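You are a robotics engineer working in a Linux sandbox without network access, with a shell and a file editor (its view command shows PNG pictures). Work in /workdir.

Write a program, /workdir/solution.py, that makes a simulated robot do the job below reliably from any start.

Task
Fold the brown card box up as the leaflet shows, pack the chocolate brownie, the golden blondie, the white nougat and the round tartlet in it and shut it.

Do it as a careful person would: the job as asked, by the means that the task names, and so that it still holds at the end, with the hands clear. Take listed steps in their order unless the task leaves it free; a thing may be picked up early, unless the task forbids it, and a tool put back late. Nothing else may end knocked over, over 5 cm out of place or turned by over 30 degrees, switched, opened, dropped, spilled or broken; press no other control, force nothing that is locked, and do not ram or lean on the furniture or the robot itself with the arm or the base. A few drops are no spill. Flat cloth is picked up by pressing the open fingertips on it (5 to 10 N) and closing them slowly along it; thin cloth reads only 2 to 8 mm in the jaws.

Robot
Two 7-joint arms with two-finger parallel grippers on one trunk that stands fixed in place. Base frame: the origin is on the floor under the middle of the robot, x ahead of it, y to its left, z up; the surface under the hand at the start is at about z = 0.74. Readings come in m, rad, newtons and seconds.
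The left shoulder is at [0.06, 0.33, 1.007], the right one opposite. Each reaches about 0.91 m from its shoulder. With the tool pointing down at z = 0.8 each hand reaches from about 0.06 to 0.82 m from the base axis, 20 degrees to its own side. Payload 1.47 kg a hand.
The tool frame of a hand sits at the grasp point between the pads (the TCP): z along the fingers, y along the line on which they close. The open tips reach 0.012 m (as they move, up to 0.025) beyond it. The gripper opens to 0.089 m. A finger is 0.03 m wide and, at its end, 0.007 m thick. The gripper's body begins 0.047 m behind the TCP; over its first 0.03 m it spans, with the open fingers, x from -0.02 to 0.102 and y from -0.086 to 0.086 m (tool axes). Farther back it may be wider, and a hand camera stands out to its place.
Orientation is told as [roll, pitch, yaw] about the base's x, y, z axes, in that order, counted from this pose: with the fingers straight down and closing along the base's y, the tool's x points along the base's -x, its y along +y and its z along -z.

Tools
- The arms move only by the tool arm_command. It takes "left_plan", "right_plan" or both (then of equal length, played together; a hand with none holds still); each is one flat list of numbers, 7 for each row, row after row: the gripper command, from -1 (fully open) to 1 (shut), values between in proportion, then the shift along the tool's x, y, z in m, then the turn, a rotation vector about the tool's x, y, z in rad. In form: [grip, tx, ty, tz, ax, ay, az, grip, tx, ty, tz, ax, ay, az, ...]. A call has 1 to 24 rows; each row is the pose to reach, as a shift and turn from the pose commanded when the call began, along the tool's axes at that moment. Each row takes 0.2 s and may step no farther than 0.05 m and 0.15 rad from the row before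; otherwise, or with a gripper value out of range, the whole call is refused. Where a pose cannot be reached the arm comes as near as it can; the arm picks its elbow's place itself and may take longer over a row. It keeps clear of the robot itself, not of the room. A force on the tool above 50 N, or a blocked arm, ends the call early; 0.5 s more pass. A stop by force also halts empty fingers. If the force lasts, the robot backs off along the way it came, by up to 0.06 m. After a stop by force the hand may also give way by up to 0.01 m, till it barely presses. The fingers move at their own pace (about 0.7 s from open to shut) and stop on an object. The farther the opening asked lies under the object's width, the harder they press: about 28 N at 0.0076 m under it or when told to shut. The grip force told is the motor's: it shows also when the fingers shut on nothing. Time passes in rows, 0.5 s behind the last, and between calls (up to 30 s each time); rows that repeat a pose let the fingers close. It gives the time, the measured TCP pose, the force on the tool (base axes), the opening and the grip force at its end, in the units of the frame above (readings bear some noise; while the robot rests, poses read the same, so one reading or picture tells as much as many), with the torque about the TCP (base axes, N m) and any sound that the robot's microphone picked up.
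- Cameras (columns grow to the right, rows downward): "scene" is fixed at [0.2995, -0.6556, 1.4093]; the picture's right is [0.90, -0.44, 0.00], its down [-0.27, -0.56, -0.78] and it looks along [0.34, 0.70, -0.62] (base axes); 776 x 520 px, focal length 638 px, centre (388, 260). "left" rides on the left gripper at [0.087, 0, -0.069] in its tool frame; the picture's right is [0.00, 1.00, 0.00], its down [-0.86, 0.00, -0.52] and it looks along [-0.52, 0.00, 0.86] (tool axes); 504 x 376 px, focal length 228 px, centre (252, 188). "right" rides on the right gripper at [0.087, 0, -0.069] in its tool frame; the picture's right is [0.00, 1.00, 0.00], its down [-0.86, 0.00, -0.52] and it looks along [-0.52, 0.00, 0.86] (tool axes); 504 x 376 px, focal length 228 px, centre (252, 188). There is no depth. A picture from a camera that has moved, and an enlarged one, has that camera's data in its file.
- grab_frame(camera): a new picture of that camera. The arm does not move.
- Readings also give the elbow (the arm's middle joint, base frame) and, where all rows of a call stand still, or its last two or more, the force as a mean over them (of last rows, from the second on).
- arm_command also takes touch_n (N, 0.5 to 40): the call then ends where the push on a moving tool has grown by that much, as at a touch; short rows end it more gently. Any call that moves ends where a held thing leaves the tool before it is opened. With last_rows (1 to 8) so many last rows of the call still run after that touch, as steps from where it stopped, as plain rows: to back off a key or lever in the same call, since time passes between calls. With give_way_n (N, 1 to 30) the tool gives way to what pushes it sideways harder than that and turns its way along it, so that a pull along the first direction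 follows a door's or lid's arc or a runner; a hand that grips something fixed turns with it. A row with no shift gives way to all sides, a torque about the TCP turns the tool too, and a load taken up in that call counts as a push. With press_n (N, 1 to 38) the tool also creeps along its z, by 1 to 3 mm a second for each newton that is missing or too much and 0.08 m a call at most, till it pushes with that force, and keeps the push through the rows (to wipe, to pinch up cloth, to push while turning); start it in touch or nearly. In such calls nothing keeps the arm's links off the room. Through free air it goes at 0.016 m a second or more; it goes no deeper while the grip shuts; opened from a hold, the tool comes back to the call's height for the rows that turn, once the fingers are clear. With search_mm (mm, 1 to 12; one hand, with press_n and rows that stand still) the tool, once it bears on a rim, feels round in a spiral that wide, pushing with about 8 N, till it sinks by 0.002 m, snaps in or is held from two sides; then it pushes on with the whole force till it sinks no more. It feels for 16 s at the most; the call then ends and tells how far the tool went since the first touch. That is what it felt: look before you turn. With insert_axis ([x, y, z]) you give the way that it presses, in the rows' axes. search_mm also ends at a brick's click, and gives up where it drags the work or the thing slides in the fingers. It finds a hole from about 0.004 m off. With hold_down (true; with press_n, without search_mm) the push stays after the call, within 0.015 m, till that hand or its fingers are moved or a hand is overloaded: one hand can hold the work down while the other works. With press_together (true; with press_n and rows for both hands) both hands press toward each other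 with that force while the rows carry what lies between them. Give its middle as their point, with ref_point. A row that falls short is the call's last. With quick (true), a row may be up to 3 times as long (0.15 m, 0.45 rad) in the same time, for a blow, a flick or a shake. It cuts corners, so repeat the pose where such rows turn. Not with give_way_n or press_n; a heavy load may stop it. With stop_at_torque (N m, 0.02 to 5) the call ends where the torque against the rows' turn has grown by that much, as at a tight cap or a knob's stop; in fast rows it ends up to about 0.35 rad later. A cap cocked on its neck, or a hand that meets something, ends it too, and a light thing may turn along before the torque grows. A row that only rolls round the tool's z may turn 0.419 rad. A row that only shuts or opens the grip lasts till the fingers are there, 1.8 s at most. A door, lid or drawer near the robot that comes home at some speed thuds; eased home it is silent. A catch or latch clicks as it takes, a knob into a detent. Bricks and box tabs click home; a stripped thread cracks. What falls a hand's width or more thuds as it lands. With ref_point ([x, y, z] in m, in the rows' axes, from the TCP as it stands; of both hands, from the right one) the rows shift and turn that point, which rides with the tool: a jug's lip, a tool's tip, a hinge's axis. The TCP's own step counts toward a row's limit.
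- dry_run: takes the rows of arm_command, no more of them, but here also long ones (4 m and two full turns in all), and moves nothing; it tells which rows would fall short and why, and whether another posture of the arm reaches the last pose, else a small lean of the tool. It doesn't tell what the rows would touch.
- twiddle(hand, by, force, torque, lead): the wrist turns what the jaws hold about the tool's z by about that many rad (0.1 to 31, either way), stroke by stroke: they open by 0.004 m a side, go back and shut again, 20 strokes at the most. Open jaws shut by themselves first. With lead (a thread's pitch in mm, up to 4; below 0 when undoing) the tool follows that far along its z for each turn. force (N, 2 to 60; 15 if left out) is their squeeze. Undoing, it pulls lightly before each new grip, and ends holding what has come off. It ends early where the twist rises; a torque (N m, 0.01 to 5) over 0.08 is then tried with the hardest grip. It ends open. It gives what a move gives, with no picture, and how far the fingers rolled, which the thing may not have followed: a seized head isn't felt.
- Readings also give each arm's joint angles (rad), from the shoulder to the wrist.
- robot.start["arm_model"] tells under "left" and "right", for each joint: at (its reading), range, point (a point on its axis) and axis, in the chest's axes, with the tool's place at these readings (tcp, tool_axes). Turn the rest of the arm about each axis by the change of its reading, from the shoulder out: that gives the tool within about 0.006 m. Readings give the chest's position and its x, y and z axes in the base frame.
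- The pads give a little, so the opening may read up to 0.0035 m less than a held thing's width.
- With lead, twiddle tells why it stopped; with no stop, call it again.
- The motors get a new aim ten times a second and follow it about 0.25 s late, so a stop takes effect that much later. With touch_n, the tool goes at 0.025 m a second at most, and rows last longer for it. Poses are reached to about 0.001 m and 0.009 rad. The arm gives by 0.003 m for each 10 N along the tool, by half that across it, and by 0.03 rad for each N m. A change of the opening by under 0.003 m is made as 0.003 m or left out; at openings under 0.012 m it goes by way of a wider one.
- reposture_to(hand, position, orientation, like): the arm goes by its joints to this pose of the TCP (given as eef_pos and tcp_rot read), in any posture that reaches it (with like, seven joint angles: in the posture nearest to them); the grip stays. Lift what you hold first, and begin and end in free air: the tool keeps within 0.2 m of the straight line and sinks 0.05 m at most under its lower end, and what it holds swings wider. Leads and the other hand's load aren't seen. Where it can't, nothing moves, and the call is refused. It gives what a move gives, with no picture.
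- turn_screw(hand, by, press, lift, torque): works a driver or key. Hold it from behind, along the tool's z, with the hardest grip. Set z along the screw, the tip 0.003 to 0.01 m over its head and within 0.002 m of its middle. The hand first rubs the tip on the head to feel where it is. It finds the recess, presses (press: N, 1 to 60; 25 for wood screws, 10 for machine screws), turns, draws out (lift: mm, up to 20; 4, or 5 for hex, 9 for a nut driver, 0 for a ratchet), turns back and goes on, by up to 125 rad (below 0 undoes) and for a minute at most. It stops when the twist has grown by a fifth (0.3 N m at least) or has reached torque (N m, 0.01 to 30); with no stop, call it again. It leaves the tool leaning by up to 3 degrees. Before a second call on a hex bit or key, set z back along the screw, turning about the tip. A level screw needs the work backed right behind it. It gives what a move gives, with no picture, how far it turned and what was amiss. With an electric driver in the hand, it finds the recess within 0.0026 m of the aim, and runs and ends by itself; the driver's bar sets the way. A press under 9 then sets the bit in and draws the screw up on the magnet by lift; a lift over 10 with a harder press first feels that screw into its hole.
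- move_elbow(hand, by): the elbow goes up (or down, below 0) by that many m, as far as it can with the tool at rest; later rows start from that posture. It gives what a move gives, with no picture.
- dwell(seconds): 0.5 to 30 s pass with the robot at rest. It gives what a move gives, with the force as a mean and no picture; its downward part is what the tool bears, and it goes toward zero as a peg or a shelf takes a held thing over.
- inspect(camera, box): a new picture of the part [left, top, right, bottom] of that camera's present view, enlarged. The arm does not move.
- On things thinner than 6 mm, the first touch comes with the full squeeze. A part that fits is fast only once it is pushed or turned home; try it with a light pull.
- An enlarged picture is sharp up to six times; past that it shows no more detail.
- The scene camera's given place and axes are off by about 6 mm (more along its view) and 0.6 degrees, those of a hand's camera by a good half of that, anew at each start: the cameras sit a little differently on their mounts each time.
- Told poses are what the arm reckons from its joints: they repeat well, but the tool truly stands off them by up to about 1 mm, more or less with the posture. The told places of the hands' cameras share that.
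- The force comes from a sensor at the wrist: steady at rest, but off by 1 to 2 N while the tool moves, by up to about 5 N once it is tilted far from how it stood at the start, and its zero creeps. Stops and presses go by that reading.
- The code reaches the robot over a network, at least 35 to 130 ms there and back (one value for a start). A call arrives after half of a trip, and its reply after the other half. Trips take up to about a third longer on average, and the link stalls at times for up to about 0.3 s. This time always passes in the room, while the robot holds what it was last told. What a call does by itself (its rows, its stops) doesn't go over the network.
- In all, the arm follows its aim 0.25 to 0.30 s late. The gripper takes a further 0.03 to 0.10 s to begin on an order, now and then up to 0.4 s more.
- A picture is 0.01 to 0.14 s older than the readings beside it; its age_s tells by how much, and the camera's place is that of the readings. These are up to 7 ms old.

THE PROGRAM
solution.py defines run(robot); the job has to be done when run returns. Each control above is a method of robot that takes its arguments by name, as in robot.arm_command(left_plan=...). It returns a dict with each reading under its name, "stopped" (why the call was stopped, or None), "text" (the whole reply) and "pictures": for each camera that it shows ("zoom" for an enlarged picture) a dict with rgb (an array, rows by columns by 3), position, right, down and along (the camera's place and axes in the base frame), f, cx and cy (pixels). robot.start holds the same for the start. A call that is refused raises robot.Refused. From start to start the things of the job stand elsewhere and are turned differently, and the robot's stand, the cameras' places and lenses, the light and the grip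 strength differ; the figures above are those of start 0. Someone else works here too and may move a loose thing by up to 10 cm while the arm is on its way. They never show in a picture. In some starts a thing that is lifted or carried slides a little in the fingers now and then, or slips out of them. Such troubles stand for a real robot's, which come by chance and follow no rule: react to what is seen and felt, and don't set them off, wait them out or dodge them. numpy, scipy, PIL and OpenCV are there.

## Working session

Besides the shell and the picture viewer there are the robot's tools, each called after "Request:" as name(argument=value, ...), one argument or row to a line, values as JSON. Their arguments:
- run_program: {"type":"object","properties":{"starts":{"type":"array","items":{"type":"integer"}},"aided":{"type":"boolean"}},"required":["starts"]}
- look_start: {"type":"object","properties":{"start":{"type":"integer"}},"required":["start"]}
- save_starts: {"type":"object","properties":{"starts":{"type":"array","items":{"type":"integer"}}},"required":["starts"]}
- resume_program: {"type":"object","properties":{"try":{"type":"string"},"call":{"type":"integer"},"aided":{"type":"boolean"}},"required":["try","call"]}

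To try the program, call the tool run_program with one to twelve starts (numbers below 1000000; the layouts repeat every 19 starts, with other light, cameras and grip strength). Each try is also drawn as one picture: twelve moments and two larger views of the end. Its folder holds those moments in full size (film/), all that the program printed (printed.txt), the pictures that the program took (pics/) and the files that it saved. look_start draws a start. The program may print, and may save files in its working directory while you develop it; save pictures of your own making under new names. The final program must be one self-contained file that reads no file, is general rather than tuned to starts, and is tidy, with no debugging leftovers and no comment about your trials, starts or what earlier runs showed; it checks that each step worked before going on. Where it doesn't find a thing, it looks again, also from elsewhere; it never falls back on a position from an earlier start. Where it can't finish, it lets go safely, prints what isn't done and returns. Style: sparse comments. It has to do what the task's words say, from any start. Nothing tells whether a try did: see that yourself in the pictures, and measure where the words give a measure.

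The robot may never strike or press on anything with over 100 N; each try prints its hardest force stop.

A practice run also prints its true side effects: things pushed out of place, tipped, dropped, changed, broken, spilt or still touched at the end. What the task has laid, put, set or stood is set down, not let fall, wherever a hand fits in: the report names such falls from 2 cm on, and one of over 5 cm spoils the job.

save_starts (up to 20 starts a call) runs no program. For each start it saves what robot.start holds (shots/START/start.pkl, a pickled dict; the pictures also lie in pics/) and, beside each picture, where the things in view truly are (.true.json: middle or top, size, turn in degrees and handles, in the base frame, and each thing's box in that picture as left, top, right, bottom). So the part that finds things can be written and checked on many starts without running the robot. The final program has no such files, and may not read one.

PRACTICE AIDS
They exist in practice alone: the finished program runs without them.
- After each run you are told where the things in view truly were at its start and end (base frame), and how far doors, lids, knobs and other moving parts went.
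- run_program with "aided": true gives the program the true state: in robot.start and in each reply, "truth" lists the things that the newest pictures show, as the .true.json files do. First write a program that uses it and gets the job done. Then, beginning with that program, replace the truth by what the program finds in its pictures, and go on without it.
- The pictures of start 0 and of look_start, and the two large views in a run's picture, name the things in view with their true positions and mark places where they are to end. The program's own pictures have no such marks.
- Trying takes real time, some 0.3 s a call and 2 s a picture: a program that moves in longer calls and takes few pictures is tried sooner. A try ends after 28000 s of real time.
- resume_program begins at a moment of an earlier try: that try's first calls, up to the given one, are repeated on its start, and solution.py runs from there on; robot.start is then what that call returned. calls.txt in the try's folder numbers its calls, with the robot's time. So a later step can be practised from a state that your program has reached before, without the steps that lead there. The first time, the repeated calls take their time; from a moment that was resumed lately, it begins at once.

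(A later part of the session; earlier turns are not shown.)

Request:
run_program(
  starts=[146,151,153,3,5,7,10,9],
  aided=true,
)

```text
start 146: the program ran to its end; ended at 753 s after 417 calls; force stops 0; side effects: none; picture: runs/082_start146/film.png
truly, at the start (base frame, m): brown card box middle [0.437, -0.13, 0.741], turned -73.0 degrees; chocolate brownie middle [0.457, 0.206, 0.76], turned -108.0 degrees; brown card box inside top [0.439, -0.129, 0.743], turned -73.0 degrees; golden blondie middle [0.423, 0.123, 0.76], turned -118.0 degrees; white nougat middle [0.54, 0.172, 0.76], turned -115.0 degrees; round tartlet middle [0.506, 0.089, 0.76], turned -112.0 degrees; square board middle [0.481, 0.147, 0.745], turned -112.0 degrees; brown card box right side middle [0.468, -0.234, 0.741], turned to 0.0 degrees (shut 90.0, open 0.0); brown card box front wall middle [0.342, -0.158, 0.741], turned to -0.0 degrees (shut 90.0, open 0.0); brown card box right front ear middle [0.371, -0.263, 0.741], turned to -0.0 degrees (shut 90.0, open 0.0); brown card box wall top middle [0.317, -0.165, 0.741], turned to -0.0 degrees (shut 90.0, open 0.0); brown card box back wall middle [0.532, -0.102, 0.741], turned to -0.0 degrees (shut 90.0, open 0.0); brown card box inner wall middle [0.293, -0.173, 0.741], turned to 0.0 degrees (shut 90.0, open 0.0); brown card box right back ear middle [0.563, -0.206, 0.741], turned to 0.0 degrees (shut 90.0, open 0.0); brown card box left side middle [0.406, -0.025, 0.741], turned to 0.0 degrees (shut 90.0, open 0.0); brown card box left front ear middle [0.309, -0.054, 0.741], turned to -0.0 degrees (shut 90.0, open 0.0)
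truly, at the end (base frame, m): brown card box inside top [0.471, -0.165, 0.743], turned -105.0 degrees; square board middle [0.481, 0.147, 0.745], turned -112.0 degrees; brown card box right side middle [0.446, -0.248, 0.764], turned to 89.7 degrees (shut 90.0, open 0.0); brown card box right lid wing middle [0.451, -0.245, 0.766], turned to 87.6 degrees (shut 90.0, open 0.0); brown card box right back ear middle [0.522, -0.242, 0.764], turned to 93.9 degrees (shut 90.0, open 0.0); brown card box right front ear middle [0.383, -0.201, 0.764], turned to 89.6 degrees (shut 90.0, open 0.0); brown card box lid middle [0.475, -0.166, 0.783], turned to 93.7 degrees (shut 90.0, open 0.0); brown card box left side middle [0.492, -0.081, 0.764], turned to 89.7 degrees (shut 90.0, open 0.0); brown card box left lid wing middle [0.494, -0.085, 0.766], turned to 87.6 degrees (shut 90.0, open 0.0); brown card box wall top middle [0.398, -0.145, 0.787], turned to 88.9 degrees (shut 90.0, open 0.0); brown card box back wall middle [0.543, -0.184, 0.764], turned to 89.0 degrees (shut 90.0, open 0.0); brown card box inner wall middle [0.402, -0.146, 0.764], turned to 90.2 degrees (shut 90.0, open 0.0); brown card box lid flap middle [0.406, -0.147, 0.762], turned to 86.3 degrees (shut 90.0, open 0.0); brown card box front wall middle [0.395, -0.144, 0.764], turned to 89.3 degrees (shut 90.0, open 0.0)
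truly, parts that move: brown card box right side turns from 90 (shut) to 0 (open) degrees: 0 at the start, 0 to 141.3 on the way, 89.7 at the end; brown card box front wall turns from 90 (shut) to 0 (open) degrees: -0 at the start, -0.1 to 91.6 on the way, 89.3 at the end; brown card box right front ear turns from 90 (shut) to 0 (open) degrees: -0 at the start, -14.5 to 148.1 on the way, 89.6 at the end; brown card box wall top turns from 90 (shut) to 0 (open) degrees: -0 at the start, -0 to 93.7 on the way, 88.9 at the end; brown card box back wall turns from 90 (shut) to 0 (open) degrees: -0 at the start, -2.1 to 90.7 on the way, 89 at the end; brown card box inner wall turns from 90 (shut) to 0 (open) degrees: 0 at the start, 0 to 124.6 on the way, 90.2 at the end; brown card box right back ear turns from 90 (shut) to 0 (open) degrees: 0 at the start, -14.4 to 160.5 on the way, 93.9 at the end; brown card box left side turns from 90 (shut) to 0 (open) degrees: 0 at the start, 0 to 139.8 on the way, 89.7 at the end
t=753 bw=89 fw=89 iw=90 lbe=95 lfe=90 llw=88 ls=90 lid=94 lf=86 rbe=94 rfe=90 rlw=88 rs=90 wt=89 [34, 23, 13] [-34, 26, 13] [35, -30, 13] [-34, -33, 13]

start 151: the program ran to its end; ended at 733 s after 413 calls; force stops 0; side effects: none; picture: runs/082_start151/film.png
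truly, at the start (base frame, m): brown card box middle [0.471, -0.279, 0.741], turned -80.0 degrees; chocolate brownie middle [0.401, 0.172, 0.76], turned -8.0 degrees; brown card box inside top [0.473, -0.279, 0.743], turned -80.0 degrees; golden blondie middle [0.489, 0.153, 0.76], turned -18.0 degrees; white nougat middle [0.419, 0.26, 0.76], turned -15.0 degrees; round tartlet middle [0.507, 0.241, 0.76], turned -12.0 degrees; brown card box left front ear middle [0.352, -0.19, 0.741], turned to -0.0 degrees (shut 90.0, open 0.0); brown card box left side middle [0.452, -0.172, 0.741], turned to 0.0 degrees (shut 90.0, open 0.0); brown card box front wall middle [0.374, -0.297, 0.741], turned to -0.0 degrees (shut 90.0, open 0.0); square board middle [0.454, 0.207, 0.745], turned -12.0 degrees; brown card box wall top middle [0.348, -0.301, 0.741], turned to -0.0 degrees (shut 90.0, open 0.0); brown card box inner wall middle [0.323, -0.305, 0.741], turned to -0.0 degrees (shut 90.0, open 0.0); brown card box left back ear middle [0.55, -0.155, 0.741], turned to 0.0 degrees (shut 90.0, open 0.0); brown card box back wall middle [0.569, -0.262, 0.741], turned to -0.0 degrees (shut 90.0, open 0.0); brown card box right front ear middle [0.39, -0.404, 0.741], turned to -0.0 degrees (shut 90.0, open 0.0); brown card box right side middle [0.49, -0.387, 0.741], turned to 0.0 degrees (shut 90.0, open 0.0)
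truly, at the end (base frame, m): brown card box middle [0.474, -0.164, 0.741], turned -105.0 degrees; brown card box inside top [0.475, -0.165, 0.743], turned -105.0 degrees; square board middle [0.454, 0.207, 0.745], turned -12.0 degrees; brown card box right side middle [0.452, -0.248, 0.764], turned to 89.6 degrees (shut 90.0, open 0.0); brown card box right lid wing middle [0.455, -0.245, 0.766], turned to 87.6 degrees (shut 90.0, open 0.0); brown card box right back ear middle [0.527, -0.242, 0.764], turned to 94.4 degrees (shut 90.0, open 0.0); brown card box right front ear middle [0.388, -0.202, 0.764], turned to 89.6 degrees (shut 90.0, open 0.0); brown card box lid middle [0.479, -0.166, 0.783], turned to 92.6 degrees (shut 90.0, open 0.0); brown card box left side middle [0.496, -0.081, 0.764], turned to 89.6 degrees (shut 90.0, open 0.0); brown card box left lid wing middle [0.498, -0.085, 0.766], turned to 87.6 degrees (shut 90.0, open 0.0); brown card box wall top middle [0.403, -0.146, 0.787], turned to 85.6 degrees (shut 90.0, open 0.0); brown card box back wall middle [0.548, -0.184, 0.764], turned to 90.1 degrees (shut 90.0, open 0.0); brown card box inner wall middle [0.406, -0.147, 0.765], turned to 93.5 degrees (shut 90.0, open 0.0); brown card box lid flap middle [0.41, -0.148, 0.762], turned to 87.7 degrees (shut 90.0, open 0.0); brown card box front wall middle [0.399, -0.145, 0.764], turned to 89.4 degrees (shut 90.0, open 0.0)
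truly, parts that move: brown card box left front ear turns from 90 (shut) to 0 (open) degrees: -0 at the start, -11.2 to 148.7 on the way, 89.6 at the end; brown card box left side turns from 90 (shut) to 0 (open) degrees: 0 at the start, 0 to 139.8 on the way, 89.6 at the end; brown card box front wall turns from 90 (shut) to 0 (open) degrees: -0 at the start, -0.1 to 92.1 on the way, 89.4 at the end; brown card box wall top turns from 90 (shut) to 0 (open) degrees: -0 at the start, -0 to 89.6 on the way, 85.6 at the end; brown card box inner wall turns from 90 (shut) to 0 (open) degrees: -0 at the start, -0 to 122.6 on the way, 93.5 at the end; brown card box left back ear turns from 90 (shut) to 0 (open) degrees: 0 at the start, -11.1 to 160.8 on the way, 94.3 at the end; brown card box back wall turns from 90 (shut) to 0 (open) degrees: -0 at the start, -2.1 to 90.7 on the way, 90.1 at the end; brown card box right front ear turns from 90 (shut) to 0 (open) degrees: -0 at the start, -16.1 to 148.2 on the way, 89.6 at the end
t=733 bw=90 fw=89 iw=94 lbe=94 lfe=90 llw=88 ls=90 lid=93 lf=88 rbe=94 rfe=90 rlw=88 rs=90 wt=86 [34, 23, 13] [-35, 27, 13] [34, -31, 13] [-34, -32, 13]

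start 153: the program ran to its end; ended at 1097 s after 662 calls; force stops 1, the hardest at 50 N; side effects: none; picture: runs/082_start153/film.png
truly, at the start (base frame, m): brown card box middle [0.587, -0.208, 0.741], turned 154.0 degrees; chocolate brownie middle [0.429, 0.156, 0.76], turned -23.0 degrees; brown card box inside top [0.586, -0.209, 0.743], turned 154.0 degrees; golden blondie middle [0.509, 0.116, 0.76], turned -33.0 degrees; white nougat middle [0.47, 0.237, 0.76], turned -30.0 degrees; round tartlet middle [0.55, 0.196, 0.76], turned -27.0 degrees; brown card box back wall middle [0.543, -0.297, 0.741], turned to -0.0 degrees (shut 90.0, open 0.0); brown card box right back ear middle [0.446, -0.248, 0.741], turned to 0.0 degrees (shut 90.0, open 0.0); brown card box right side middle [0.489, -0.16, 0.741], turned to 0.0 degrees (shut 90.0, open 0.0); brown card box lid middle [0.502, -0.381, 0.741], turned to 0.0 degrees (shut 90.0, open 0.0); brown card box right lid wing middle [0.412, -0.34, 0.741], turned to 0.0 degrees (shut 90.0, open 0.0); brown card box left back ear middle [0.641, -0.344, 0.741], turned to 0.0 degrees (shut 90.0, open 0.0); brown card box left side middle [0.685, -0.256, 0.741], turned to 0.0 degrees (shut 90.0, open 0.0); brown card box left lid wing middle [0.59, -0.428, 0.741], turned to 0.0 degrees (shut 90.0, open 0.0); brown card box front wall middle [0.631, -0.119, 0.741], turned to -0.0 degrees (shut 90.0, open 0.0); square board middle [0.49, 0.176, 0.745], turned -27.0 degrees
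truly, at the end (base frame, m): brown card box middle [0.591, 0.178, 0.763], turned -101.0 degrees; chocolate brownie middle [0.623, 0.11, 0.762], turned -11.0 degrees; brown card box inside top [0.593, 0.178, 0.764], turned -101.0 degrees; golden blondie middle [0.633, 0.109, 0.781], turned -8.0 degrees; white nougat middle [0.47, 0.237, 0.76], turned -30.0 degrees; brown card box wall top middle [0.534, 0.189, 0.827], turned to 88.5 degrees (shut 90.0, open 0.0); brown card box front wall middle [0.525, 0.191, 0.806], turned to 89.4 degrees (shut 90.0, open 0.0); brown card box inner wall middle [0.532, 0.19, 0.805], turned to 90.6 degrees (shut 90.0, open 0.0); square board middle [0.49, 0.176, 0.745], turned -27.0 degrees; brown card box right side middle [0.581, 0.092, 0.785], turned to 90.0 degrees (shut 90.0, open 0.0); brown card box left side middle [0.614, 0.262, 0.785], turned to 89.4 degrees (shut 90.0, open 0.0); brown card box left back ear middle [0.676, 0.224, 0.765], turned to 94.6 degrees (shut 90.0, open 0.0); brown card box right back ear middle [0.657, 0.103, 0.763], turned to 85.3 degrees (shut 90.0, open 0.0); brown card box back wall middle [0.684, 0.16, 0.748], turned to 33.3 degrees (shut 90.0, open 0.0); brown card box right lid wing middle [0.755, 0.053, 0.788], turned to 54.1 degrees (shut 90.0, open 0.0); brown card box lid middle [0.773, 0.143, 0.774], turned to -1.5 degrees (shut 90.0, open 0.0)
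truly, parts that move: brown card box back wall turns from 90 (shut) to 0 (open) degrees: -0 at the start, -2.1 to 46.4 on the way, 33.3 at the end; brown card box right back ear turns from 90 (shut) to 0 (open) degrees: 0 at the start, -17.2 to 160.9 on the way, 85.3 at the end; brown card box right side turns from 90 (shut) to 0 (open) degrees: 0 at the start, 0 to 142.2 on the way, 90 at the end; brown card box lid turns from 90 (shut) to 0 (open) degrees: 0 at the start, -2 to 4.3 on the way, -1.5 at the end; brown card box right lid wing turns from 90 (shut) to 0 (open) degrees: 0 at the start, 0 to 94.7 on the way, 54.1 at the end; brown card box left back ear turns from 90 (shut) to 0 (open) degrees: 0 at the start, -9.7 to 161.3 on the way, 94.6 at the end; brown card box left side turns from 90 (shut) to 0 (open) degrees: 0 at the start, 0 to 139.1 on the way, 89.4 at the end; brown card box left lid wing turns from 90 (shut) to 0 (open) degrees: 0 at the start, 0 to 94.2 on the way, 53.8 at the end
Gave up packing the golden blondie the box is not to be seen
t=1097 bw=33 fw=89 iw=91 lbe=95 lfe=90 llw=54 ls=89 lf=70 rbe=85 rfe=90 rlw=54 rs=90 wt=88 [-33, 31, 22] [-34, 41, 41] [-128, -143, 20] [-105, -59, 20]

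start 3: the program ran to its end; ended at 905 s after 554 calls; force stops 0; side effects: none; picture: runs/082_start3/film.png
truly, at the start (base frame, m): brown card box middle [0.493, -0.055, 0.741], turned -148.0 degrees; chocolate brownie middle [0.401, 0.326, 0.76], turned -67.0 degrees; brown card box inside top [0.494, -0.056, 0.743], turned -148.0 degrees; golden blondie middle [0.43, 0.241, 0.76], turned -77.0 degrees; white nougat middle [0.486, 0.356, 0.76], turned -74.0 degrees; round tartlet middle [0.515, 0.27, 0.76], turned -71.0 degrees; square board middle [0.458, 0.298, 0.745], turned -71.0 degrees; brown card box front wall middle [0.44, 0.029, 0.741], turned to -0.0 degrees (shut 90.0, open 0.0); brown card box wall top middle [0.426, 0.051, 0.741], turned to -0.0 degrees (shut 90.0, open 0.0); brown card box inner wall middle [0.413, 0.073, 0.741], turned to 0.0 degrees (shut 90.0, open 0.0); brown card box right front ear middle [0.347, -0.027, 0.741], turned to -0.0 degrees (shut 90.0, open 0.0); brown card box right side middle [0.4, -0.113, 0.741], turned to 0.0 degrees (shut 90.0, open 0.0); brown card box left front ear middle [0.531, 0.089, 0.741], turned to -0.0 degrees (shut 90.0, open 0.0); brown card box left side middle [0.585, 0.003, 0.741], turned to 0.0 degrees (shut 90.0, open 0.0); brown card box back wall middle [0.546, -0.139, 0.741], turned to -0.0 degrees (shut 90.0, open 0.0); brown card box right back ear middle [0.453, -0.196, 0.741], turned to 0.0 degrees (shut 90.0, open 0.0)
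truly, at the end (base frame, m): brown card box middle [0.522, -0.093, 0.741], turned -104.0 degrees; chocolate brownie middle [0.553, -0.129, 0.753], turned -104.0 degrees; brown card box inside top [0.524, -0.093, 0.743], turned -104.0 degrees; golden blondie middle [0.531, -0.159, 0.765], turned -104.0 degrees; white nougat middle [0.486, 0.356, 0.76], turned -74.0 degrees; round tartlet middle [0.515, 0.27, 0.76], turned -71.0 degrees; brown card box right side middle [0.502, -0.177, 0.764], turned to 89.3 degrees (shut 90.0, open 0.0); brown card box wall top middle [0.451, -0.075, 0.787], turned to 89.3 degrees (shut 90.0, open 0.0); brown card box right back ear middle [0.576, -0.169, 0.764], turned to 96.3 degrees (shut 90.0, open 0.0); brown card box right front ear middle [0.437, -0.132, 0.764], turned to 89.6 degrees (shut 90.0, open 0.0); brown card box right lid wing middle [0.659, -0.22, 0.826], turned to 53.8 degrees (shut 90.0, open 0.0); brown card box inner wall middle [0.455, -0.076, 0.764], turned to 89.8 degrees (shut 90.0, open 0.0); brown card box front wall middle [0.448, -0.075, 0.764], turned to 89.3 degrees (shut 90.0, open 0.0); brown card box back wall middle [0.614, -0.115, 0.755], turned to 38.1 degrees (shut 90.0, open 0.0); brown card box lid middle [0.686, -0.132, 0.813], turned to -0.4 degrees (shut 90.0, open 0.0); brown card box left back ear middle [0.606, -0.05, 0.764], turned to 95.2 degrees (shut 90.0, open 0.0)
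truly, parts that move: brown card box front wall turns from 90 (shut) to 0 (open) degrees: -0 at the start, -0.1 to 91.5 on the way, 89.3 at the end; brown card box wall top turns from 90 (shut) to 0 (open) degrees: -0 at the start, -0 to 93.8 on the way, 89.3 at the end; brown card box inner wall turns from 90 (shut) to 0 (open) degrees: 0 at the start, 0 to 124.9 on the way, 89.8 at the end; brown card box right front ear turns from 90 (shut) to 0 (open) degrees: -0 at the start, -12.3 to 148.3 on the way, 89.6 at the end; brown card box right side turns from 90 (shut) to 0 (open) degrees: 0 at the start, 0 to 140.3 on the way, 89.3 at the end; brown card box left front ear turns from 90 (shut) to 0 (open) degrees: -0 at the start, -11.1 to 148 on the way, 89.6 at the end; brown card box left side turns from 90 (shut) to 0 (open) degrees: 0 at the start, 0 to 139.7 on the way, 89.4 at the end; brown card box back wall turns from 90 (shut) to 0 (open) degrees: -0 at the start, -2.1 to 46.7 on the way, 38.1 at the end
Gave up packing the golden blondie the fingers do not get round the golden blondie
t=905 bw=38 fw=89 iw=90 lbe=95 lfe=90 llw=54 ls=89 lf=70 rbe=96 rfe=90 rlw=54 rs=89 wt=89 [28, 39, 13] [62, 24, 25] [-429, -139, 20] [-352, -91, 20]

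start 5: the program ran to its end; ended at 892 s after 511 calls; force stops 0; side effects: none; picture: runs/082_start5/film.png
truly, at the start (base frame, m): brown card box middle [0.587, -0.106, 0.741], turned 179.0 degrees; chocolate brownie middle [0.61, 0.195, 0.76], turned 34.0 degrees; brown card box inside top [0.587, -0.107, 0.743], turned 179.0 degrees; golden blondie middle [0.688, 0.24, 0.76], turned 24.0 degrees; white nougat middle [0.565, 0.273, 0.76], turned 27.0 degrees; round tartlet middle [0.642, 0.318, 0.76], turned 30.0 degrees; square board middle [0.626, 0.256, 0.745], turned 30.0 degrees; brown card box right side middle [0.477, -0.104, 0.741], turned to 0.0 degrees (shut 90.0, open 0.0); brown card box right front ear middle [0.479, -0.003, 0.741], turned to -0.0 degrees (shut 90.0, open 0.0); brown card box right back ear middle [0.477, -0.203, 0.741], turned to 0.0 degrees (shut 90.0, open 0.0); brown card box inner wall middle [0.588, 0.045, 0.741], turned to 0.0 degrees (shut 90.0, open 0.0); brown card box right lid wing middle [0.485, -0.301, 0.741], turned to 0.0 degrees (shut 90.0, open 0.0); brown card box front wall middle [0.588, -0.006, 0.741], turned to -0.0 degrees (shut 90.0, open 0.0); brown card box back wall middle [0.585, -0.205, 0.741], turned to -0.0 degrees (shut 90.0, open 0.0); brown card box wall top middle [0.588, 0.019, 0.741], turned to -0.0 degrees (shut 90.0, open 0.0); brown card box lid middle [0.584, -0.299, 0.741], turned to 0.0 degrees (shut 90.0, open 0.0)
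truly, at the end (base frame, m): brown card box inside top [0.517, -0.173, 0.743], turned -104.0 degrees; brown card box right side middle [0.494, -0.257, 0.764], turned to 89.7 degrees (shut 90.0, open 0.0); square board middle [0.626, 0.256, 0.745], turned 30.0 degrees; brown card box right lid wing middle [0.498, -0.254, 0.766], turned to 87.6 degrees (shut 90.0, open 0.0); brown card box right front ear middle [0.43, -0.211, 0.764], turned to 89.6 degrees (shut 90.0, open 0.0); brown card box right back ear middle [0.569, -0.25, 0.764], turned to 95.6 degrees (shut 90.0, open 0.0); brown card box lid middle [0.52, -0.174, 0.783], turned to 92.2 degrees (shut 90.0, open 0.0); brown card box wall top middle [0.444, -0.155, 0.787], turned to 88.0 degrees (shut 90.0, open 0.0); brown card box inner wall middle [0.448, -0.156, 0.765], turned to 91.1 degrees (shut 90.0, open 0.0); brown card box left side middle [0.536, -0.089, 0.764], turned to 89.6 degrees (shut 90.0, open 0.0); brown card box front wall middle [0.441, -0.154, 0.764], turned to 89.4 degrees (shut 90.0, open 0.0); brown card box lid flap middle [0.451, -0.157, 0.762], turned to 88.1 degrees (shut 90.0, open 0.0); brown card box left lid wing middle [0.538, -0.093, 0.766], turned to 87.6 degrees (shut 90.0, open 0.0); brown card box back wall middle [0.589, -0.192, 0.764], turned to 90.4 degrees (shut 90.0, open 0.0)
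truly, parts that move: brown card box right side turns from 90 (shut) to 0 (open) degrees: 0 at the start, 0 to 141.7 on the way, 89.7 at the end; brown card box right front ear turns from 90 (shut) to 0 (open) degrees: -0 at the start, -15.6 to 149 on the way, 89.6 at the end; brown card box right back ear turns from 90 (shut) to 0 (open) degrees: 0 at the start, -15.4 to 163.1 on the way, 95.6 at the end; brown card box inner wall turns from 90 (shut) to 0 (open) degrees: 0 at the start, 0 to 125 on the way, 91.1 at the end; brown card box right lid wing turns from 90 (shut) to 0 (open) degrees: 0 at the start, 0 to 96.7 on the way, 87.6 at the end; brown card box front wall turns from 90 (shut) to 0 (open) degrees: -0 at the start, -0.1 to 92 on the way, 89.4 at the end; brown card box back wall turns from 90 (shut) to 0 (open) degrees: -0 at the start, -2.1 to 90.7 on the way, 90.4 at the end; brown card box wall top turns from 90 (shut) to 0 (open) degrees: -0 at the start, -0 to 92.7 on the way, 88 at the end
t=892 bw=90 fw=89 iw=91 lbe=94 lfe=90 llw=88 ls=90 lid=92 lf=88 rbe=96 rfe=90 rlw=88 rs=90 wt=88 [35, 24, 13] [-34, 35, 13] [35, -29, 13] [-33, -27, 13]

start 7: the program ran to its end; ended at 829 s after 474 calls; force stops 0; side effects: none; picture: runs/082_start7/film.png
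truly, at the start (base frame, m): brown card box middle [0.46, -0.278, 0.741], turned 177.0 degrees; chocolate brownie middle [0.597, 0.132, 0.76], turned 130.0 degrees; brown card box inside top [0.46, -0.279, 0.743], turned 177.0 degrees; golden blondie middle [0.544, 0.205, 0.76], turned 120.0 degrees; white nougat middle [0.525, 0.079, 0.76], turned 123.0 degrees; round tartlet middle [0.472, 0.152, 0.76], turned 126.0 degrees; square board middle [0.534, 0.142, 0.745], turned 126.0 degrees; brown card box back wall middle [0.454, -0.377, 0.741], turned to -0.0 degrees (shut 90.0, open 0.0); brown card box left side middle [0.569, -0.284, 0.741], turned to 0.0 degrees (shut 90.0, open 0.0); brown card box front wall middle [0.466, -0.179, 0.741], turned to -0.0 degrees (shut 90.0, open 0.0); brown card box right side middle [0.351, -0.271, 0.741], turned to 0.0 degrees (shut 90.0, open 0.0); brown card box left back ear middle [0.563, -0.383, 0.741], turned to 0.0 degrees (shut 90.0, open 0.0); brown card box right back ear middle [0.345, -0.37, 0.741], turned to 0.0 degrees (shut 90.0, open 0.0); brown card box wall top middle [0.468, -0.153, 0.741], turned to -0.0 degrees (shut 90.0, open 0.0); brown card box left front ear middle [0.575, -0.183, 0.741], turned to -0.0 degrees (shut 90.0, open 0.0); brown card box right front ear middle [0.357, -0.17, 0.741], turned to -0.0 degrees (shut 90.0, open 0.0)
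truly, at the end (base frame, m): brown card box inside top [0.471, -0.166, 0.743], turned -105.0 degrees; square board middle [0.534, 0.142, 0.745], turned 126.0 degrees; brown card box right side middle [0.447, -0.249, 0.764], turned to 89.7 degrees (shut 90.0, open 0.0); brown card box right lid wing middle [0.451, -0.246, 0.766], turned to 87.6 degrees (shut 90.0, open 0.0); brown card box right back ear middle [0.522, -0.243, 0.764], turned to 96.4 degrees (shut 90.0, open 0.0); brown card box right front ear middle [0.384, -0.203, 0.764], turned to 89.6 degrees (shut 90.0, open 0.0); brown card box lid middle [0.475, -0.167, 0.783], turned to 92.9 degrees (shut 90.0, open 0.0); brown card box left side middle [0.493, -0.082, 0.764], turned to 89.7 degrees (shut 90.0, open 0.0); brown card box left lid wing middle [0.495, -0.087, 0.766], turned to 87.6 degrees (shut 90.0, open 0.0); brown card box wall top middle [0.399, -0.146, 0.787], turned to 87.8 degrees (shut 90.0, open 0.0); brown card box back wall middle [0.544, -0.186, 0.764], turned to 89.8 degrees (shut 90.0, open 0.0); brown card box inner wall middle [0.403, -0.147, 0.765], turned to 91.3 degrees (shut 90.0, open 0.0); brown card box lid flap middle [0.406, -0.148, 0.762], turned to 87.3 degrees (shut 90.0, open 0.0); brown card box front wall middle [0.396, -0.146, 0.764], turned to 89.4 degrees (shut 90.0, open 0.0)
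truly, parts that move: brown card box back wall turns from 90 (shut) to 0 (open) degrees: -0 at the start, -2.1 to 90.7 on the way, 89.8 at the end; brown card box left side turns from 90 (shut) to 0 (open) degrees: 0 at the start, 0 to 139.4 on the way, 89.7 at the end; brown card box front wall turns from 90 (shut) to 0 (open) degrees: -0 at the start, -0.1 to 91.3 on the way, 89.4 at the end; brown card box right side turns from 90 (shut) to 0 (open) degrees: 0 at the start, 0 to 142.8 on the way, 89.7 at the end; brown card box left back ear turns from 90 (shut) to 0 (open) degrees: 0 at the start, -10.4 to 162 on the way, 95.5 at the end; brown card box right back ear turns from 90 (shut) to 0 (open) degrees: 0 at the start, -18.7 to 163.9 on the way, 96.4 at the end; brown card box wall top turns from 90 (shut) to 0 (open) degrees: -0 at the start, -0 to 92.4 on the way, 87.8 at the end; brown card box left front ear turns from 90 (shut) to 0 (open) degrees: -0 at the start, -10.4 to 147.9 on the way, 89.6 at the end
t=829 bw=90 fw=89 iw=91 lbe=96 lfe=90 llw=88 ls=90 lid=93 lf=87 rbe=96 rfe=90 rlw=88 rs=90 wt=88 [35, 35, 13] [-34, 27, 13] [35, -25, 13] [-33, -31, 13]

start 10: the program ran to its end; ended at 939 s after 527 calls; force stops 0; side effects: none; picture: runs/082_start10/film.png
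truly, at the start (base frame, m): brown card box middle [0.623, -0.272, 0.741], turned -155.0 degrees; chocolate brownie middle [0.675, 0.223, 0.76], turned 173.0 degrees; brown card box inside top [0.624, -0.273, 0.743], turned -155.0 degrees; golden blondie middle [0.587, 0.24, 0.76], turned 163.0 degrees; white nougat middle [0.659, 0.135, 0.76], turned 166.0 degrees; round tartlet middle [0.57, 0.151, 0.76], turned 169.0 degrees; square board middle [0.623, 0.187, 0.745], turned 169.0 degrees; brown card box right front ear middle [0.482, -0.225, 0.741], turned to -0.0 degrees (shut 90.0, open 0.0); brown card box inner wall middle [0.56, -0.135, 0.741], turned to 0.0 degrees (shut 90.0, open 0.0); brown card box wall top middle [0.571, -0.158, 0.741], turned to -0.0 degrees (shut 90.0, open 0.0); brown card box front wall middle [0.582, -0.181, 0.741], turned to -0.0 degrees (shut 90.0, open 0.0); brown card box right side middle [0.524, -0.317, 0.741], turned to 0.0 degrees (shut 90.0, open 0.0); brown card box left front ear middle [0.68, -0.134, 0.741], turned to -0.0 degrees (shut 90.0, open 0.0); brown card box right back ear middle [0.566, -0.407, 0.741], turned to 0.0 degrees (shut 90.0, open 0.0); brown card box left side middle [0.722, -0.226, 0.741], turned to 0.0 degrees (shut 90.0, open 0.0); brown card box back wall middle [0.665, -0.362, 0.741], turned to -0.0 degrees (shut 90.0, open 0.0)
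truly, at the end (base frame, m): brown card box inside top [0.567, -0.181, 0.743], turned -105.0 degrees; square board middle [0.623, 0.187, 0.745], turned 169.0 degrees; brown card box right side middle [0.543, -0.264, 0.764], turned to 89.7 degrees (shut 90.0, open 0.0); brown card box right lid wing middle [0.547, -0.261, 0.766], turned to 87.6 degrees (shut 90.0, open 0.0); brown card box right front ear middle [0.48, -0.217, 0.764], turned to 89.6 degrees (shut 90.0, open 0.0); brown card box right back ear middle [0.619, -0.258, 0.764], turned to 93.9 degrees (shut 90.0, open 0.0); brown card box wall top middle [0.495, -0.161, 0.787], turned to 89.3 degrees (shut 90.0, open 0.0); brown card box lid middle [0.571, -0.182, 0.783], turned to 93.4 degrees (shut 90.0, open 0.0); brown card box inner wall middle [0.499, -0.162, 0.764], turned to 89.8 degrees (shut 90.0, open 0.0); brown card box front wall middle [0.492, -0.16, 0.764], turned to 89.4 degrees (shut 90.0, open 0.0); brown card box lid flap middle [0.502, -0.163, 0.762], turned to 86.6 degrees (shut 90.0, open 0.0); brown card box left side middle [0.589, -0.097, 0.764], turned to 89.7 degrees (shut 90.0, open 0.0); brown card box left lid wing middle [0.591, -0.102, 0.766], turned to 87.6 degrees (shut 90.0, open 0.0); brown card box back wall middle [0.64, -0.201, 0.764], turned to 89.2 degrees (shut 90.0, open 0.0)
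truly, parts that move: brown card box right front ear turns from 90 (shut) to 0 (open) degrees: -0 at the start, -14.3 to 148.9 on the way, 89.6 at the end; brown card box inner wall turns from 90 (shut) to 0 (open) degrees: 0 at the start, 0 to 125.1 on the way, 89.8 at the end; brown card box wall top turns from 90 (shut) to 0 (open) degrees: -0 at the start, -0 to 93.8 on the way, 89.3 at the end; brown card box front wall turns from 90 (shut) to 0 (open) degrees: -0 at the start, -0.1 to 91.4 on the way, 89.4 at the end; brown card box right side turns from 90 (shut) to 0 (open) degrees: 0 at the start, 0 to 141.2 on the way, 89.7 at the end; brown card box left front ear turns from 90 (shut) to 0 (open) degrees: -0 at the start, -11.5 to 147.9 on the way, 89.6 at the end; brown card box right back ear turns from 90 (shut) to 0 (open) degrees: 0 at the start, -14.2 to 161.2 on the way, 93.9 at the end; brown card box left side turns from 90 (shut) to 0 (open) degrees: 0 at the start, 0 to 139.9 on the way, 89.7 at the end
t=939 bw=89 fw=89 iw=90 lbe=94 lfe=90 llw=88 ls=90 lid=93 lf=87 rbe=94 rfe=90 rlw=88 rs=90 wt=89 [41, 36, 13] [-34, 32, 13] [35, -25, 13] [-34, -28, 13]

start 9: the program ran to its end; ended at 868 s after 505 calls; force stops 0; side effects: none; picture: runs/082_start9/film.png
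truly, at the start (base frame, m): brown card box middle [0.422, -0.155, 0.741], turned 172.0 degrees; chocolate brownie middle [0.443, 0.319, 0.76], turned -129.0 degrees; brown card box inside top [0.421, -0.157, 0.743], turned 172.0 degrees; golden blondie middle [0.381, 0.253, 0.76], turned -139.0 degrees; white nougat middle [0.508, 0.257, 0.76], turned -136.0 degrees; round tartlet middle [0.447, 0.191, 0.76], turned -133.0 degrees; brown card box front wall middle [0.435, -0.057, 0.741], turned to -0.0 degrees (shut 90.0, open 0.0); brown card box wall top middle [0.438, -0.031, 0.741], turned to -0.0 degrees (shut 90.0, open 0.0); brown card box inner wall middle [0.442, -0.006, 0.741], turned to 0.0 degrees (shut 90.0, open 0.0); brown card box left front ear middle [0.543, -0.069, 0.741], turned to -0.0 degrees (shut 90.0, open 0.0); square board middle [0.445, 0.255, 0.745], turned -133.0 degrees; brown card box left side middle [0.53, -0.17, 0.741], turned to 0.0 degrees (shut 90.0, open 0.0); brown card box right front ear middle [0.327, -0.04, 0.741], turned to -0.0 degrees (shut 90.0, open 0.0); brown card box right side middle [0.313, -0.141, 0.741], turned to 0.0 degrees (shut 90.0, open 0.0); brown card box back wall middle [0.408, -0.254, 0.741], turned to -0.0 degrees (shut 90.0, open 0.0); brown card box left back ear middle [0.516, -0.268, 0.741], turned to 0.0 degrees (shut 90.0, open 0.0)
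truly, at the end (base frame, m): brown card box inside top [0.435, -0.167, 0.743], turned -105.0 degrees; square board middle [0.445, 0.255, 0.745], turned -133.0 degrees; brown card box right side middle [0.411, -0.25, 0.764], turned to 89.7 degrees (shut 90.0, open 0.0); brown card box right lid wing middle [0.416, -0.247, 0.766], turned to 87.6 degrees (shut 90.0, open 0.0); brown card box right back ear middle [0.487, -0.244, 0.764], turned to 93.6 degrees (shut 90.0, open 0.0); brown card box right front ear middle [0.348, -0.204, 0.764], turned to 89.6 degrees (shut 90.0, open 0.0); brown card box lid middle [0.439, -0.168, 0.783], turned to 93.7 degrees (shut 90.0, open 0.0); brown card box left side middle [0.455, -0.082, 0.764], turned to 89.7 degrees (shut 90.0, open 0.0); brown card box left lid wing middle [0.458, -0.087, 0.766], turned to 87.6 degrees (shut 90.0, open 0.0); brown card box back wall middle [0.508, -0.186, 0.764], turned to 88.9 degrees (shut 90.0, open 0.0); brown card box wall top middle [0.362, -0.148, 0.787], turned to 89.5 degrees (shut 90.0, open 0.0); brown card box inner wall middle [0.366, -0.149, 0.764], turned to 89.6 degrees (shut 90.0, open 0.0); brown card box lid flap middle [0.37, -0.15, 0.762], turned to 86.2 degrees (shut 90.0, open 0.0); brown card box front wall middle [0.359, -0.147, 0.764], turned to 89.3 degrees (shut 90.0, open 0.0)
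truly, parts that move: brown card box front wall turns from 90 (shut) to 0 (open) degrees: -0 at the start, -0.1 to 91.9 on the way, 89.3 at the end; brown card box wall top turns from 90 (shut) to 0 (open) degrees: -0 at the start, -0.1 to 93.8 on the way, 89.5 at the end; brown card box inner wall turns from 90 (shut) to 0 (open) degrees: 0 at the start, 0 to 124.1 on the way, 89.6 at the end; brown card box left front ear turns from 90 (shut) to 0 (open) degrees: -0 at the start, -10.2 to 148.9 on the way, 89.6 at the end; brown card box left side turns from 90 (shut) to 0 (open) degrees: 0 at the start, 0 to 139.3 on the way, 89.7 at the end; brown card box right front ear turns from 90 (shut) to 0 (open) degrees: -0 at the start, -19.2 to 148.7 on the way, 89.6 at the end; brown card box right side turns from 90 (shut) to 0 (open) degrees: 0 at the start, 0 to 143 on the way, 89.7 at the end; brown card box back wall turns from 90 (shut) to 0 (open) degrees: -0 at the start, -2.1 to 90.7 on the way, 88.9 at the end
t=868 bw=89 fw=89 iw=90 lbe=94 lfe=90 llw=88 ls=90 lid=94 lf=86 rbe=94 rfe=90 rlw=88 rs=90 wt=90 [36, 33, 13] [-32, 31, 13] [35, -25, 13] [-34, -29, 13]
```

```bash
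cd /workdir && for s in 153 3; do echo "#### $s"; awk '/^== 9 /{p=1} p' runs/082_start$s/trace.txt | grep -v "^STATE\|^JOINTS" | cut -c1-210 | head -62; done
```

```text
#### 153
== 9 packing the golden blondie call 381 t=668 bw=39 fw=89 iw=90 lbe=95 lfe=90 llw=54 ls=90 lf=70 rbe=95 rfe=90 rlw=54 rs=90 wt=89 [0.495, -0.171, 0.741] -105.0
   !! SHOVE (np.float64(0.016), -0.006) slot [-0.034  0.033]
382 hover_over:1168<reach_round:1195 
384 reach_round:1197<carry_bake:1212 
385 reach_round:1198<carry_bake:1212 
386 reach_round:1199<carry_bake:1212  !! stopped in row 7 (left hand): the force on the tool changed by as much as was asked; the c
387 reach_round:1201<carry_bake:1212 
   bottom True true 0.0
389 carry_bake:1213<carry_bake:1542  |l[0,0,1] w43.1 g2.7
390 carry_bake:1216<carry_bake:1542 blondie[0.509,0.116,0.797]-33/0 |l[0,0,0] w43.1 g2.2
391 carry_bake:1218<carry_bake:1542 blondie[0.526,-0.161,0.813]-15/6 |l[0,0,0] w43.1 g2.4
392 carry_bake:1220<carry_bake:1542 blondie[0.526,-0.161,0.761]-15/6 |l[1,1,1] w43.1 g2.6
393 carry_bake:1223<carry_bake:1542 brownie[0.518,-0.219,0.753]-14/1 blondie[0.527,-0.161,0.753]-15/0
394 carry_bake:1224<carry_bake:1542 
395 view_box:703<pack_bake:1233 
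396 view_box:703<pack_bake:1233 
397 view_box:703<pack_bake:1233 
   locate view_box:706<pack_bake:1233 off 1.1 err [-1.  -0.3] -0.4 f0.67
   landed [-20.  28.   0.] true [-17.  28.  13.]
FAIL check
400 back_off:243<withdraw:247 
401 back_off:243<withdraw:247 
402 hover_over:1168<reach_round:1195 
404 reach_round:1197<carry_bake:1212 
405 reach_round:1198<carry_bake:1212  !! stopped in row 7 (left hand): the force on the tool changed by as much as was asked; the c
406 reach_round:1205<carry_bake:1212 
407 hover_over:1168<reach_round:1195 
409 reach_round:1197<carry_bake:1212 
410 reach_round:1198<carry_bake:1212  !! stopped in row 7 (left hand): the force on the tool changed by as much as was asked; the c
411 reach_round:1205<carry_bake:1212 
412 hover_over:1168<reach_round:1195 
414 reach_round:1197<carry_bake:1212 
415 reach_round:1198<carry_bake:1212 brownie[0.52,-0.221,0.753]-14/0 !! stopped in row 7 (left hand): the force on the tool changed by as much as was asked; the c
416 reach_round:1205<carry_bake:1212 
417 hover_over:1168<reach_round:1195 
419 reach_round:1197<carry_bake:1212 
420 reach_round:1198<carry_bake:1212  !! stopped in row 7 (left hand): the force on the tool changed by as much as was asked; the c
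421 reach_round:1205<carry_bake:1212 
422 hover_over:1168<reach_round:1195 
424 reach_round:1197<carry_bake:1212 
425 reach_round:1198<carry_bake:1212  !! stopped in row 7 (left hand): the force on the tool changed by as much as was asked; the c
426 reach_round:1205<carry_bake:1212 
FAIL the fingers do not get round the golden blondie
427 back_off:243<withdraw:247 
428 back_off:243<withdraw:247 
429 withdraw:248<attempt:1388 
430 hover_over:1168<reach_round:1195 
432 reach_round:1197<carry_bake:1212 
433 reach_round:1198<carry_bake:1212 brownie[0.52,-0.224,0.753]-12/0
434 reach_round:1199<carry_bake:1212  |l[-1,0,2] w65.9 g0.3 !! stopped in row 8 (left hand): the force on the tool changed by as much as was asked; the c
435 reach_round:1201<carry_bake:1212 
   bottom True true 2.3
437 carry_bake:1213<carry_bake:1542 blondie[0.528,-0.159,0.753]-15/0 |l[0,0,0] w43.1 g2.8
438 carry_bake:1216<carry_bake:1542 blondie[0.528,-0.159,0.79]-15/0 |l[1,0,0] w42.8 g2.5
439 carry_bake:1218<carry_bake:1542 box[0.52,-0.08,0.741]-105/0 brownie[0.545,-0.137,0.753]-12/0 blondie[0.537,-0.146,0.805]-16/6 |l[0,0,0] w42.8 g2.2
440 carry_bake:1220<carry_bake:1542 box[0.519,-0.084,0.741]-105/0 brownie[0.544,-0.141,0.753]-11/0 blondie[0.537,-0.146,0.779]-16/5 |l[1,0,0] w42.8 g2.5 !! stopped in row 8 (left hand): the force on the tool ch
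441 carry_bake:1223<carry_bake:1542 bw=38 box[0.518,-0.088,0.741]-106/0 brownie[0.543,-0.144,0.753]-12/0 blondie[0.536,-0.149,0.774]-18/0
442 carry_bake:1224<carry_bake:1542 
443 view_box:703<pack_bake:1233 
444 view_box:703<pack_bake:1233 
445 view_box:703<pack_bake:1233 
   locate view_box:706<pack_bake:1233 off 86.8 err [-0.7  0.4] 0.2 f0.60
#### 3
== 9 packing the golden blondie call 342 t=601 bw=40 fw=89 iw=90 lbe=95 lfe=90 llw=54 ls=90 lf=70 rbe=96 rfe=90 rlw=54 rs=90 wt=89 [0.495, -0.17, 0.741] -105.0
   !! SHOVE (0, -0.018) slot [-0.034  0.033]
343 hover_over:1168<reach_round:1195 
345 reach_round:1197<carry_bake:1212 
346 reach_round:1198<carry_bake:1212 
347 reach_round:1199<carry_bake:1212  |l[-1,0,2] w65.9 g0.7 !! stopped in row 7 (left hand): the force on the tool changed by as much as was asked; the c
348 reach_round:1201<carry_bake:1212 
   bottom True true 1.0
350 carry_bake:1213<carry_bake:1542  |l[0,0,1] w43.2 g2.3
351 carry_bake:1216<carry_bake:1542 blondie[0.431,0.24,0.798]-77/0 |l[0,0,0] w43.2 g2.6
352 carry_bake:1218<carry_bake:1542 blondie[0.519,-0.143,0.813]-105/6 |l[0,0,0] w43.2 g1.8
353 carry_bake:1220<carry_bake:1542 blondie[0.52,-0.142,0.759]-105/6 |l[0,0,1] w43.2 g2.5
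354 carry_bake:1223<carry_bake:1542 blondie[0.52,-0.141,0.753]-105/0
355 carry_bake:1224<carry_bake:1542 
356 view_box:703<pack_bake:1233 
357 view_box:703<pack_bake:1233 
358 view_box:703<pack_bake:1233 
   locate view_box:706<pack_bake:1233 off 0.4 err [ 0.9 -0.1] 0.2 f0.83
   landed [-36.  18.   0.] true [-36.  17.  13.]
FAIL check
361 back_off:243<withdraw:247 
362 back_off:243<withdraw:247 
363 hover_over:1168<reach_round:1195 
365 reach_round:1197<carry_bake:1212 
366 reach_round:1198<carry_bake:1212 
367 reach_round:1199<carry_bake:1212  |l[0,0,2] w65.6 g0.2 !! stopped in row 8 (left hand): the force on the tool changed by as much as was asked; the c
368 reach_round:1201<carry_bake:1212 
   bottom True true 2.4
370 carry_bake:1213<carry_bake:1542 blondie[0.52,-0.143,0.753]-105/0 |l[0,0,1] w43.2 g1.6
371 carry_bake:1216<carry_bake:1542 blondie[0.52,-0.142,0.79]-105/0 |l[0,0,0] w43.2 g1.4
372 carry_bake:1218<carry_bake:1542 bw=39 box[0.525,-0.084,0.741]-104/0 brownie[0.549,-0.126,0.753]-104/0 blondie[0.533,-0.147,0.805]-105/6 |l[0,0,1] w43.2 g1.9
373 carry_bake:1220<carry_bake:1542 box[0.523,-0.089,0.741]-104/0 brownie[0.548,-0.13,0.753]-103/0 blondie[0.533,-0.147,0.78]-105/6 |l[-1,0,2] w43.2 g2.0 !! stopped in row 8 (left hand): the force on the tool c
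374 carry_bake:1223<carry_bake:1542 box[0.522,-0.093,0.741]-104/0 brownie[0.547,-0.132,0.753]-103/0 blondie[0.532,-0.158,0.768]-104/27
375 carry_bake:1224<carry_bake:1542 
376 view_box:703<pack_bake:1233 
377 view_box:703<pack_bake:1233 
378 view_box:703<pack_bake:1233 
   locate view_box:706<pack_bake:1233 off 84.8 err [ 1.1 -0.4] 0.3 f0.83
381 view_box:703<pack_bake:1233 
382 view_box:703<pack_bake:1233 
   locate view_box:706<pack_bake:1233 off 0.5 err [ 0.5 -0.5] 0.3 f0.83
   landed [58. 28.  0.] true [61. 25. 28.]
FAIL check
385 back_off:243<withdraw:247 
386 back_off:243<withdraw:247 
387 hover_over:1168<reach_round:1195 
389 reach_round:1197<carry_bake:1212 
390 reach_round:1198<carry_bake:1212 blondie[0.532,-0.159,0.767]-104/32 !! stopped in row 7 (left hand): the force on the tool changed by as much as was asked; the c
391 reach_round:1205<carry_bake:1212 
392 hover_over:1168<reach_round:1195 
394 reach_round:1197<carry_bake:1212 
395 reach_round:1198<carry_bake:1212 blondie[0.532,-0.16,0.766]-104/38 !! stopped in row 7 (left hand): the force on the tool changed by as much as was asked; the c
396 reach_round:1205<carry_bake:1212 
397 hover_over:1168<reach_round:1195 
399 reach_round:1197<carry_bake:1212 
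400 reach_round:1198<carry_bake:1212  !! stopped in row 7 (left hand): the force on the tool changed by as much as was asked; the c
401 reach_round:1205<carry_bake:1212 
402 hover_over:1168<reach_round:1195 
404 reach_round:1197<carry_bake:1212 
405 reach_round:1198<carry_bake:1212 brownie[0.549,-0.131,0.753]-103/0 !! stopped in row 7 (left hand): the force on the tool changed by as much as was asked; the c
406 reach_round:1205<carry_bake:1212 
407 hover_over:1168<reach_round:1195 
```

```bash
cd /workdir && for s in 146 151 5 7 10 9; do echo "#### $s"; grep "SHOVE\|landed\|FAIL\|WRONG" runs/082_start$s/trace.txt | cut -c1-110 | tr -s ' ' | paste -s -d'|'; done; echo; for s in 151 153; do echo "#### rim $s"; grep "bear_down" runs/082_start$s/trace.txt | cut -c1-200; done
```

```text
#### 146
 !! SHOVE (0, -0.0105) slot [0.034 0.033]| landed [32. 22. 0.] true [35. 22. 13.]| !! SHOVE (0, -0.0105) slot [-0.034 0.033]| landed [-36. 22. 0.] true [-34. 23. 13.]| !! SHOVE (0, 0) slot [ 0.034 -0.035]| landed [ 34. -36. 0.] true [ 34. -37. 13.]| !! SHOVE (0, 0) slot [-0.034 -0.033]| landed [-36. -34. 0.] true [-34. -32. 13.]| WRONG gauge lid 89 94
#### 151
 !! SHOVE (0, -0.0105) slot [0.034 0.033]| landed [32. 22. 0.] true [34. 21. 13.]| !! SHOVE (0, -0.0105) slot [-0.034 0.033]| landed [-38. 24. 0.] true [-35. 25. 13.]| !! SHOVE (0, 0) slot [ 0.034 -0.034]| landed [ 32. -34. 0.] true [ 35. -35. 13.]| !! SHOVE (0, 0) slot [-0.034 -0.031]| landed [-36. -30. 0.] true [-34. -30. 13.]
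#### 5
 !! SHOVE (0, -0.0105) slot [0.034 0.033]| landed [34. 22. 0.] true [35. 20. 13.]| !! SHOVE (0, -0.018) slot [-0.034 0.033]| landed [-38. 16. 0.] true [-35. 15. 13.]|FAIL check| landed [-38. 32. 0.] true [-34. 32. 13.]| !! SHOVE (np.float64(-0.016), 0) slot [ 0.034 -0.035]| landed [ 18. -34. 0.] true [ 18. -37. 13.]|FAIL check| landed [ 32. -32. 0.] true [ 34. -34. 13.]| !! SHOVE (0, 0) slot [-0.034 -0.027]| landed [-36. -26. 0.] true [-33. -26. 13.]
#### 7
 !! SHOVE (0, -0.018) slot [0.034 0.033]| landed [32. 14. 0.] true [34. 17. 13.]|FAIL check| landed [34. 32. 0.] true [36. 33. 13.]| !! SHOVE (0, -0.0105) slot [-0.034 0.033]| landed [-36. 24. 0.] true [-34. 25. 13.]| !! SHOVE (0, 0) slot [ 0.034 -0.027]| landed [ 34. -30. 0.] true [ 36. -29. 13.]| !! SHOVE (0, 0) slot [-0.034 -0.032]| landed [-36. -34. 0.] true [-32. -30. 13.]
#### 10
 !! SHOVE (np.float64(-0.016), -0.006) slot [0.034 0.033]| landed [16. 26. 0.] true [19. 26. 13.]|FAIL check| landed [32. 32. 0.] true [34. 33. 13.]| !! SHOVE (np.float64(0.016), -0.006) slot [-0.034 0.033]| landed [-20. 26. 0.] true [-18. 26. 13.]|FAIL check| landed [-34. 30. 0.] true [-34. 29. 13.]| !! SHOVE (0, 0) slot [ 0.034 -0.027]| landed [ 30. -28. 0.] true [ 35. -28. 13.]| !! SHOVE (0, 0) slot [-0.034 -0.027]| landed [-36. -26. 0.] true [-34. -27. 13.]| WRONG gauge lid 89 93
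#### 9
 !! SHOVE (np.float64(-0.016), -0.006) slot [0.034 0.033]| landed [18. 26. 0.] true [18. 25. 13.]|FAIL check| landed [34. 30. 0.] true [35. 30. 13.]| !! SHOVE (np.float64(0.016), -0.006) slot [-0.034 0.033]| landed [-20. 24. 0.] true [-17. 23. 13.]|FAIL check| landed [-34. 30. 0.] true [-33. 30. 13.]| !! SHOVE (np.float64(-0.016), 0) slot [ 0.034 -0.027]| landed [ 18. -26. 0.] true [ 18. -27. 13.]|FAIL check| landed [ 36. -28. 0.] true [ 35. -29. 13.]| !! SHOVE (0, 0) slot [-0.034 -0.027]| landed [-36. -26. 0.] true [-34. -28. 13.]| WRONG gauge lid 89 94

#### rim 151
219 bear_down:971<roll_front:997 ls=88 |l[-2,2,14] w9.2 g16.3 |r[0,2,3] w0.0 g22.2
220 bear_down:971<roll_front:997  |l[-2,2,14] w9.2 g17.0 |r[0,0,8] w0.0 g21.9
221 bear_down:971<roll_front:997  |l[-1,3,13] w9.2 g16.7 |r[2,-2,15] w0.0 g21.8
222 bear_down:971<roll_front:997 iw=114 rs=88 wt=65 |l[-1,4,12] w9.2 g17.0 |r[2,-3,20] w0.0 g21.9
223 bear_down:971<roll_front:997 iw=106 wt=74 |l[0,5,10] w9.5 g17.3 |r[2,-5,24] w0.0 g21.9
224 bear_down:971<roll_front:997 iw=101 wt=80 |l[1,6,9] w9.5 g17.8 |r[3,-7,30] w0.0 g22.2 !! heard: click, click
225 bear_down:971<roll_front:997  |l[1,7,9] w9.5 g17.1 |r[4,-9,37] w0.0 g21.9
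226 crease_in:843<bear_down:972 iw=97 wt=84 |l[1,7,8] w9.5 g17.4 |r[3,-8,36] w0.0 g22.3
228 bear_down:971<roll_front:1000 iw=92 wt=88 |r[4,-11,42] w0.0 g22.2
229 crease_in:843<bear_down:972  |r[4,-10,42] w0.0 g21.6
230 crease_in:843<bear_down:972  |r[4,-9,42] w0.0 g22.2
#### rim 153
273 bear_down:971<roll_front:997  |l[-2,2,14] w9.1 g13.0 |r[2,0,2] w0.0 g22.9
274 bear_down:971<roll_front:997  |l[-2,3,14] w9.1 g13.2 |r[2,-2,6] w0.0 g22.7
275 bear_down:971<roll_front:997 iw=118 wt=62 |l[-1,4,13] w9.1 g13.5 |r[4,-3,13] w0.0 g22.5
276 bear_down:971<roll_front:997 iw=104 ls=89 rs=89 wt=76 |l[0,5,10] w9.7 g14.3 |r[5,-5,18] w0.0 g22.1
277 bear_down:971<roll_front:997 iw=100 wt=80 |l[0,5,10] w9.7 g14.4 |r[4,-6,21] w0.0 g22.1 !! heard: click, click
278 bear_down:971<roll_front:997  |l[0,6,9] w9.7 g14.4 |r[5,-8,28] w0.0 g22.0
279 bear_down:971<roll_front:997 iw=97 wt=84 |l[1,7,8] w10.1 g14.9 |r[6,-10,34] w0.0 g22.5
280 bear_down:971<roll_front:997 iw=94 wt=86 |l[1,8,7] w10.1 g14.7 |r[7,-11,37] w0.0 g22.6
281 crease_in:843<bear_down:972 iw=91 wt=90 |l[1,7,7] w10.1 g15.1 |r[6,-10,36] w0.0 g23.0
283 bear_down:971<roll_front:1000  |r[6,-12,42] w0.0 g22.0
284 crease_in:843<bear_down:972 iw=88 wt=93 |r[6,-11,42] w0.0 g21.9
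285 crease_in:843<bear_down:972 box[0.519,-0.14,0.741]-104/0 |r[6,-10,41] w0.0 g22.1
```

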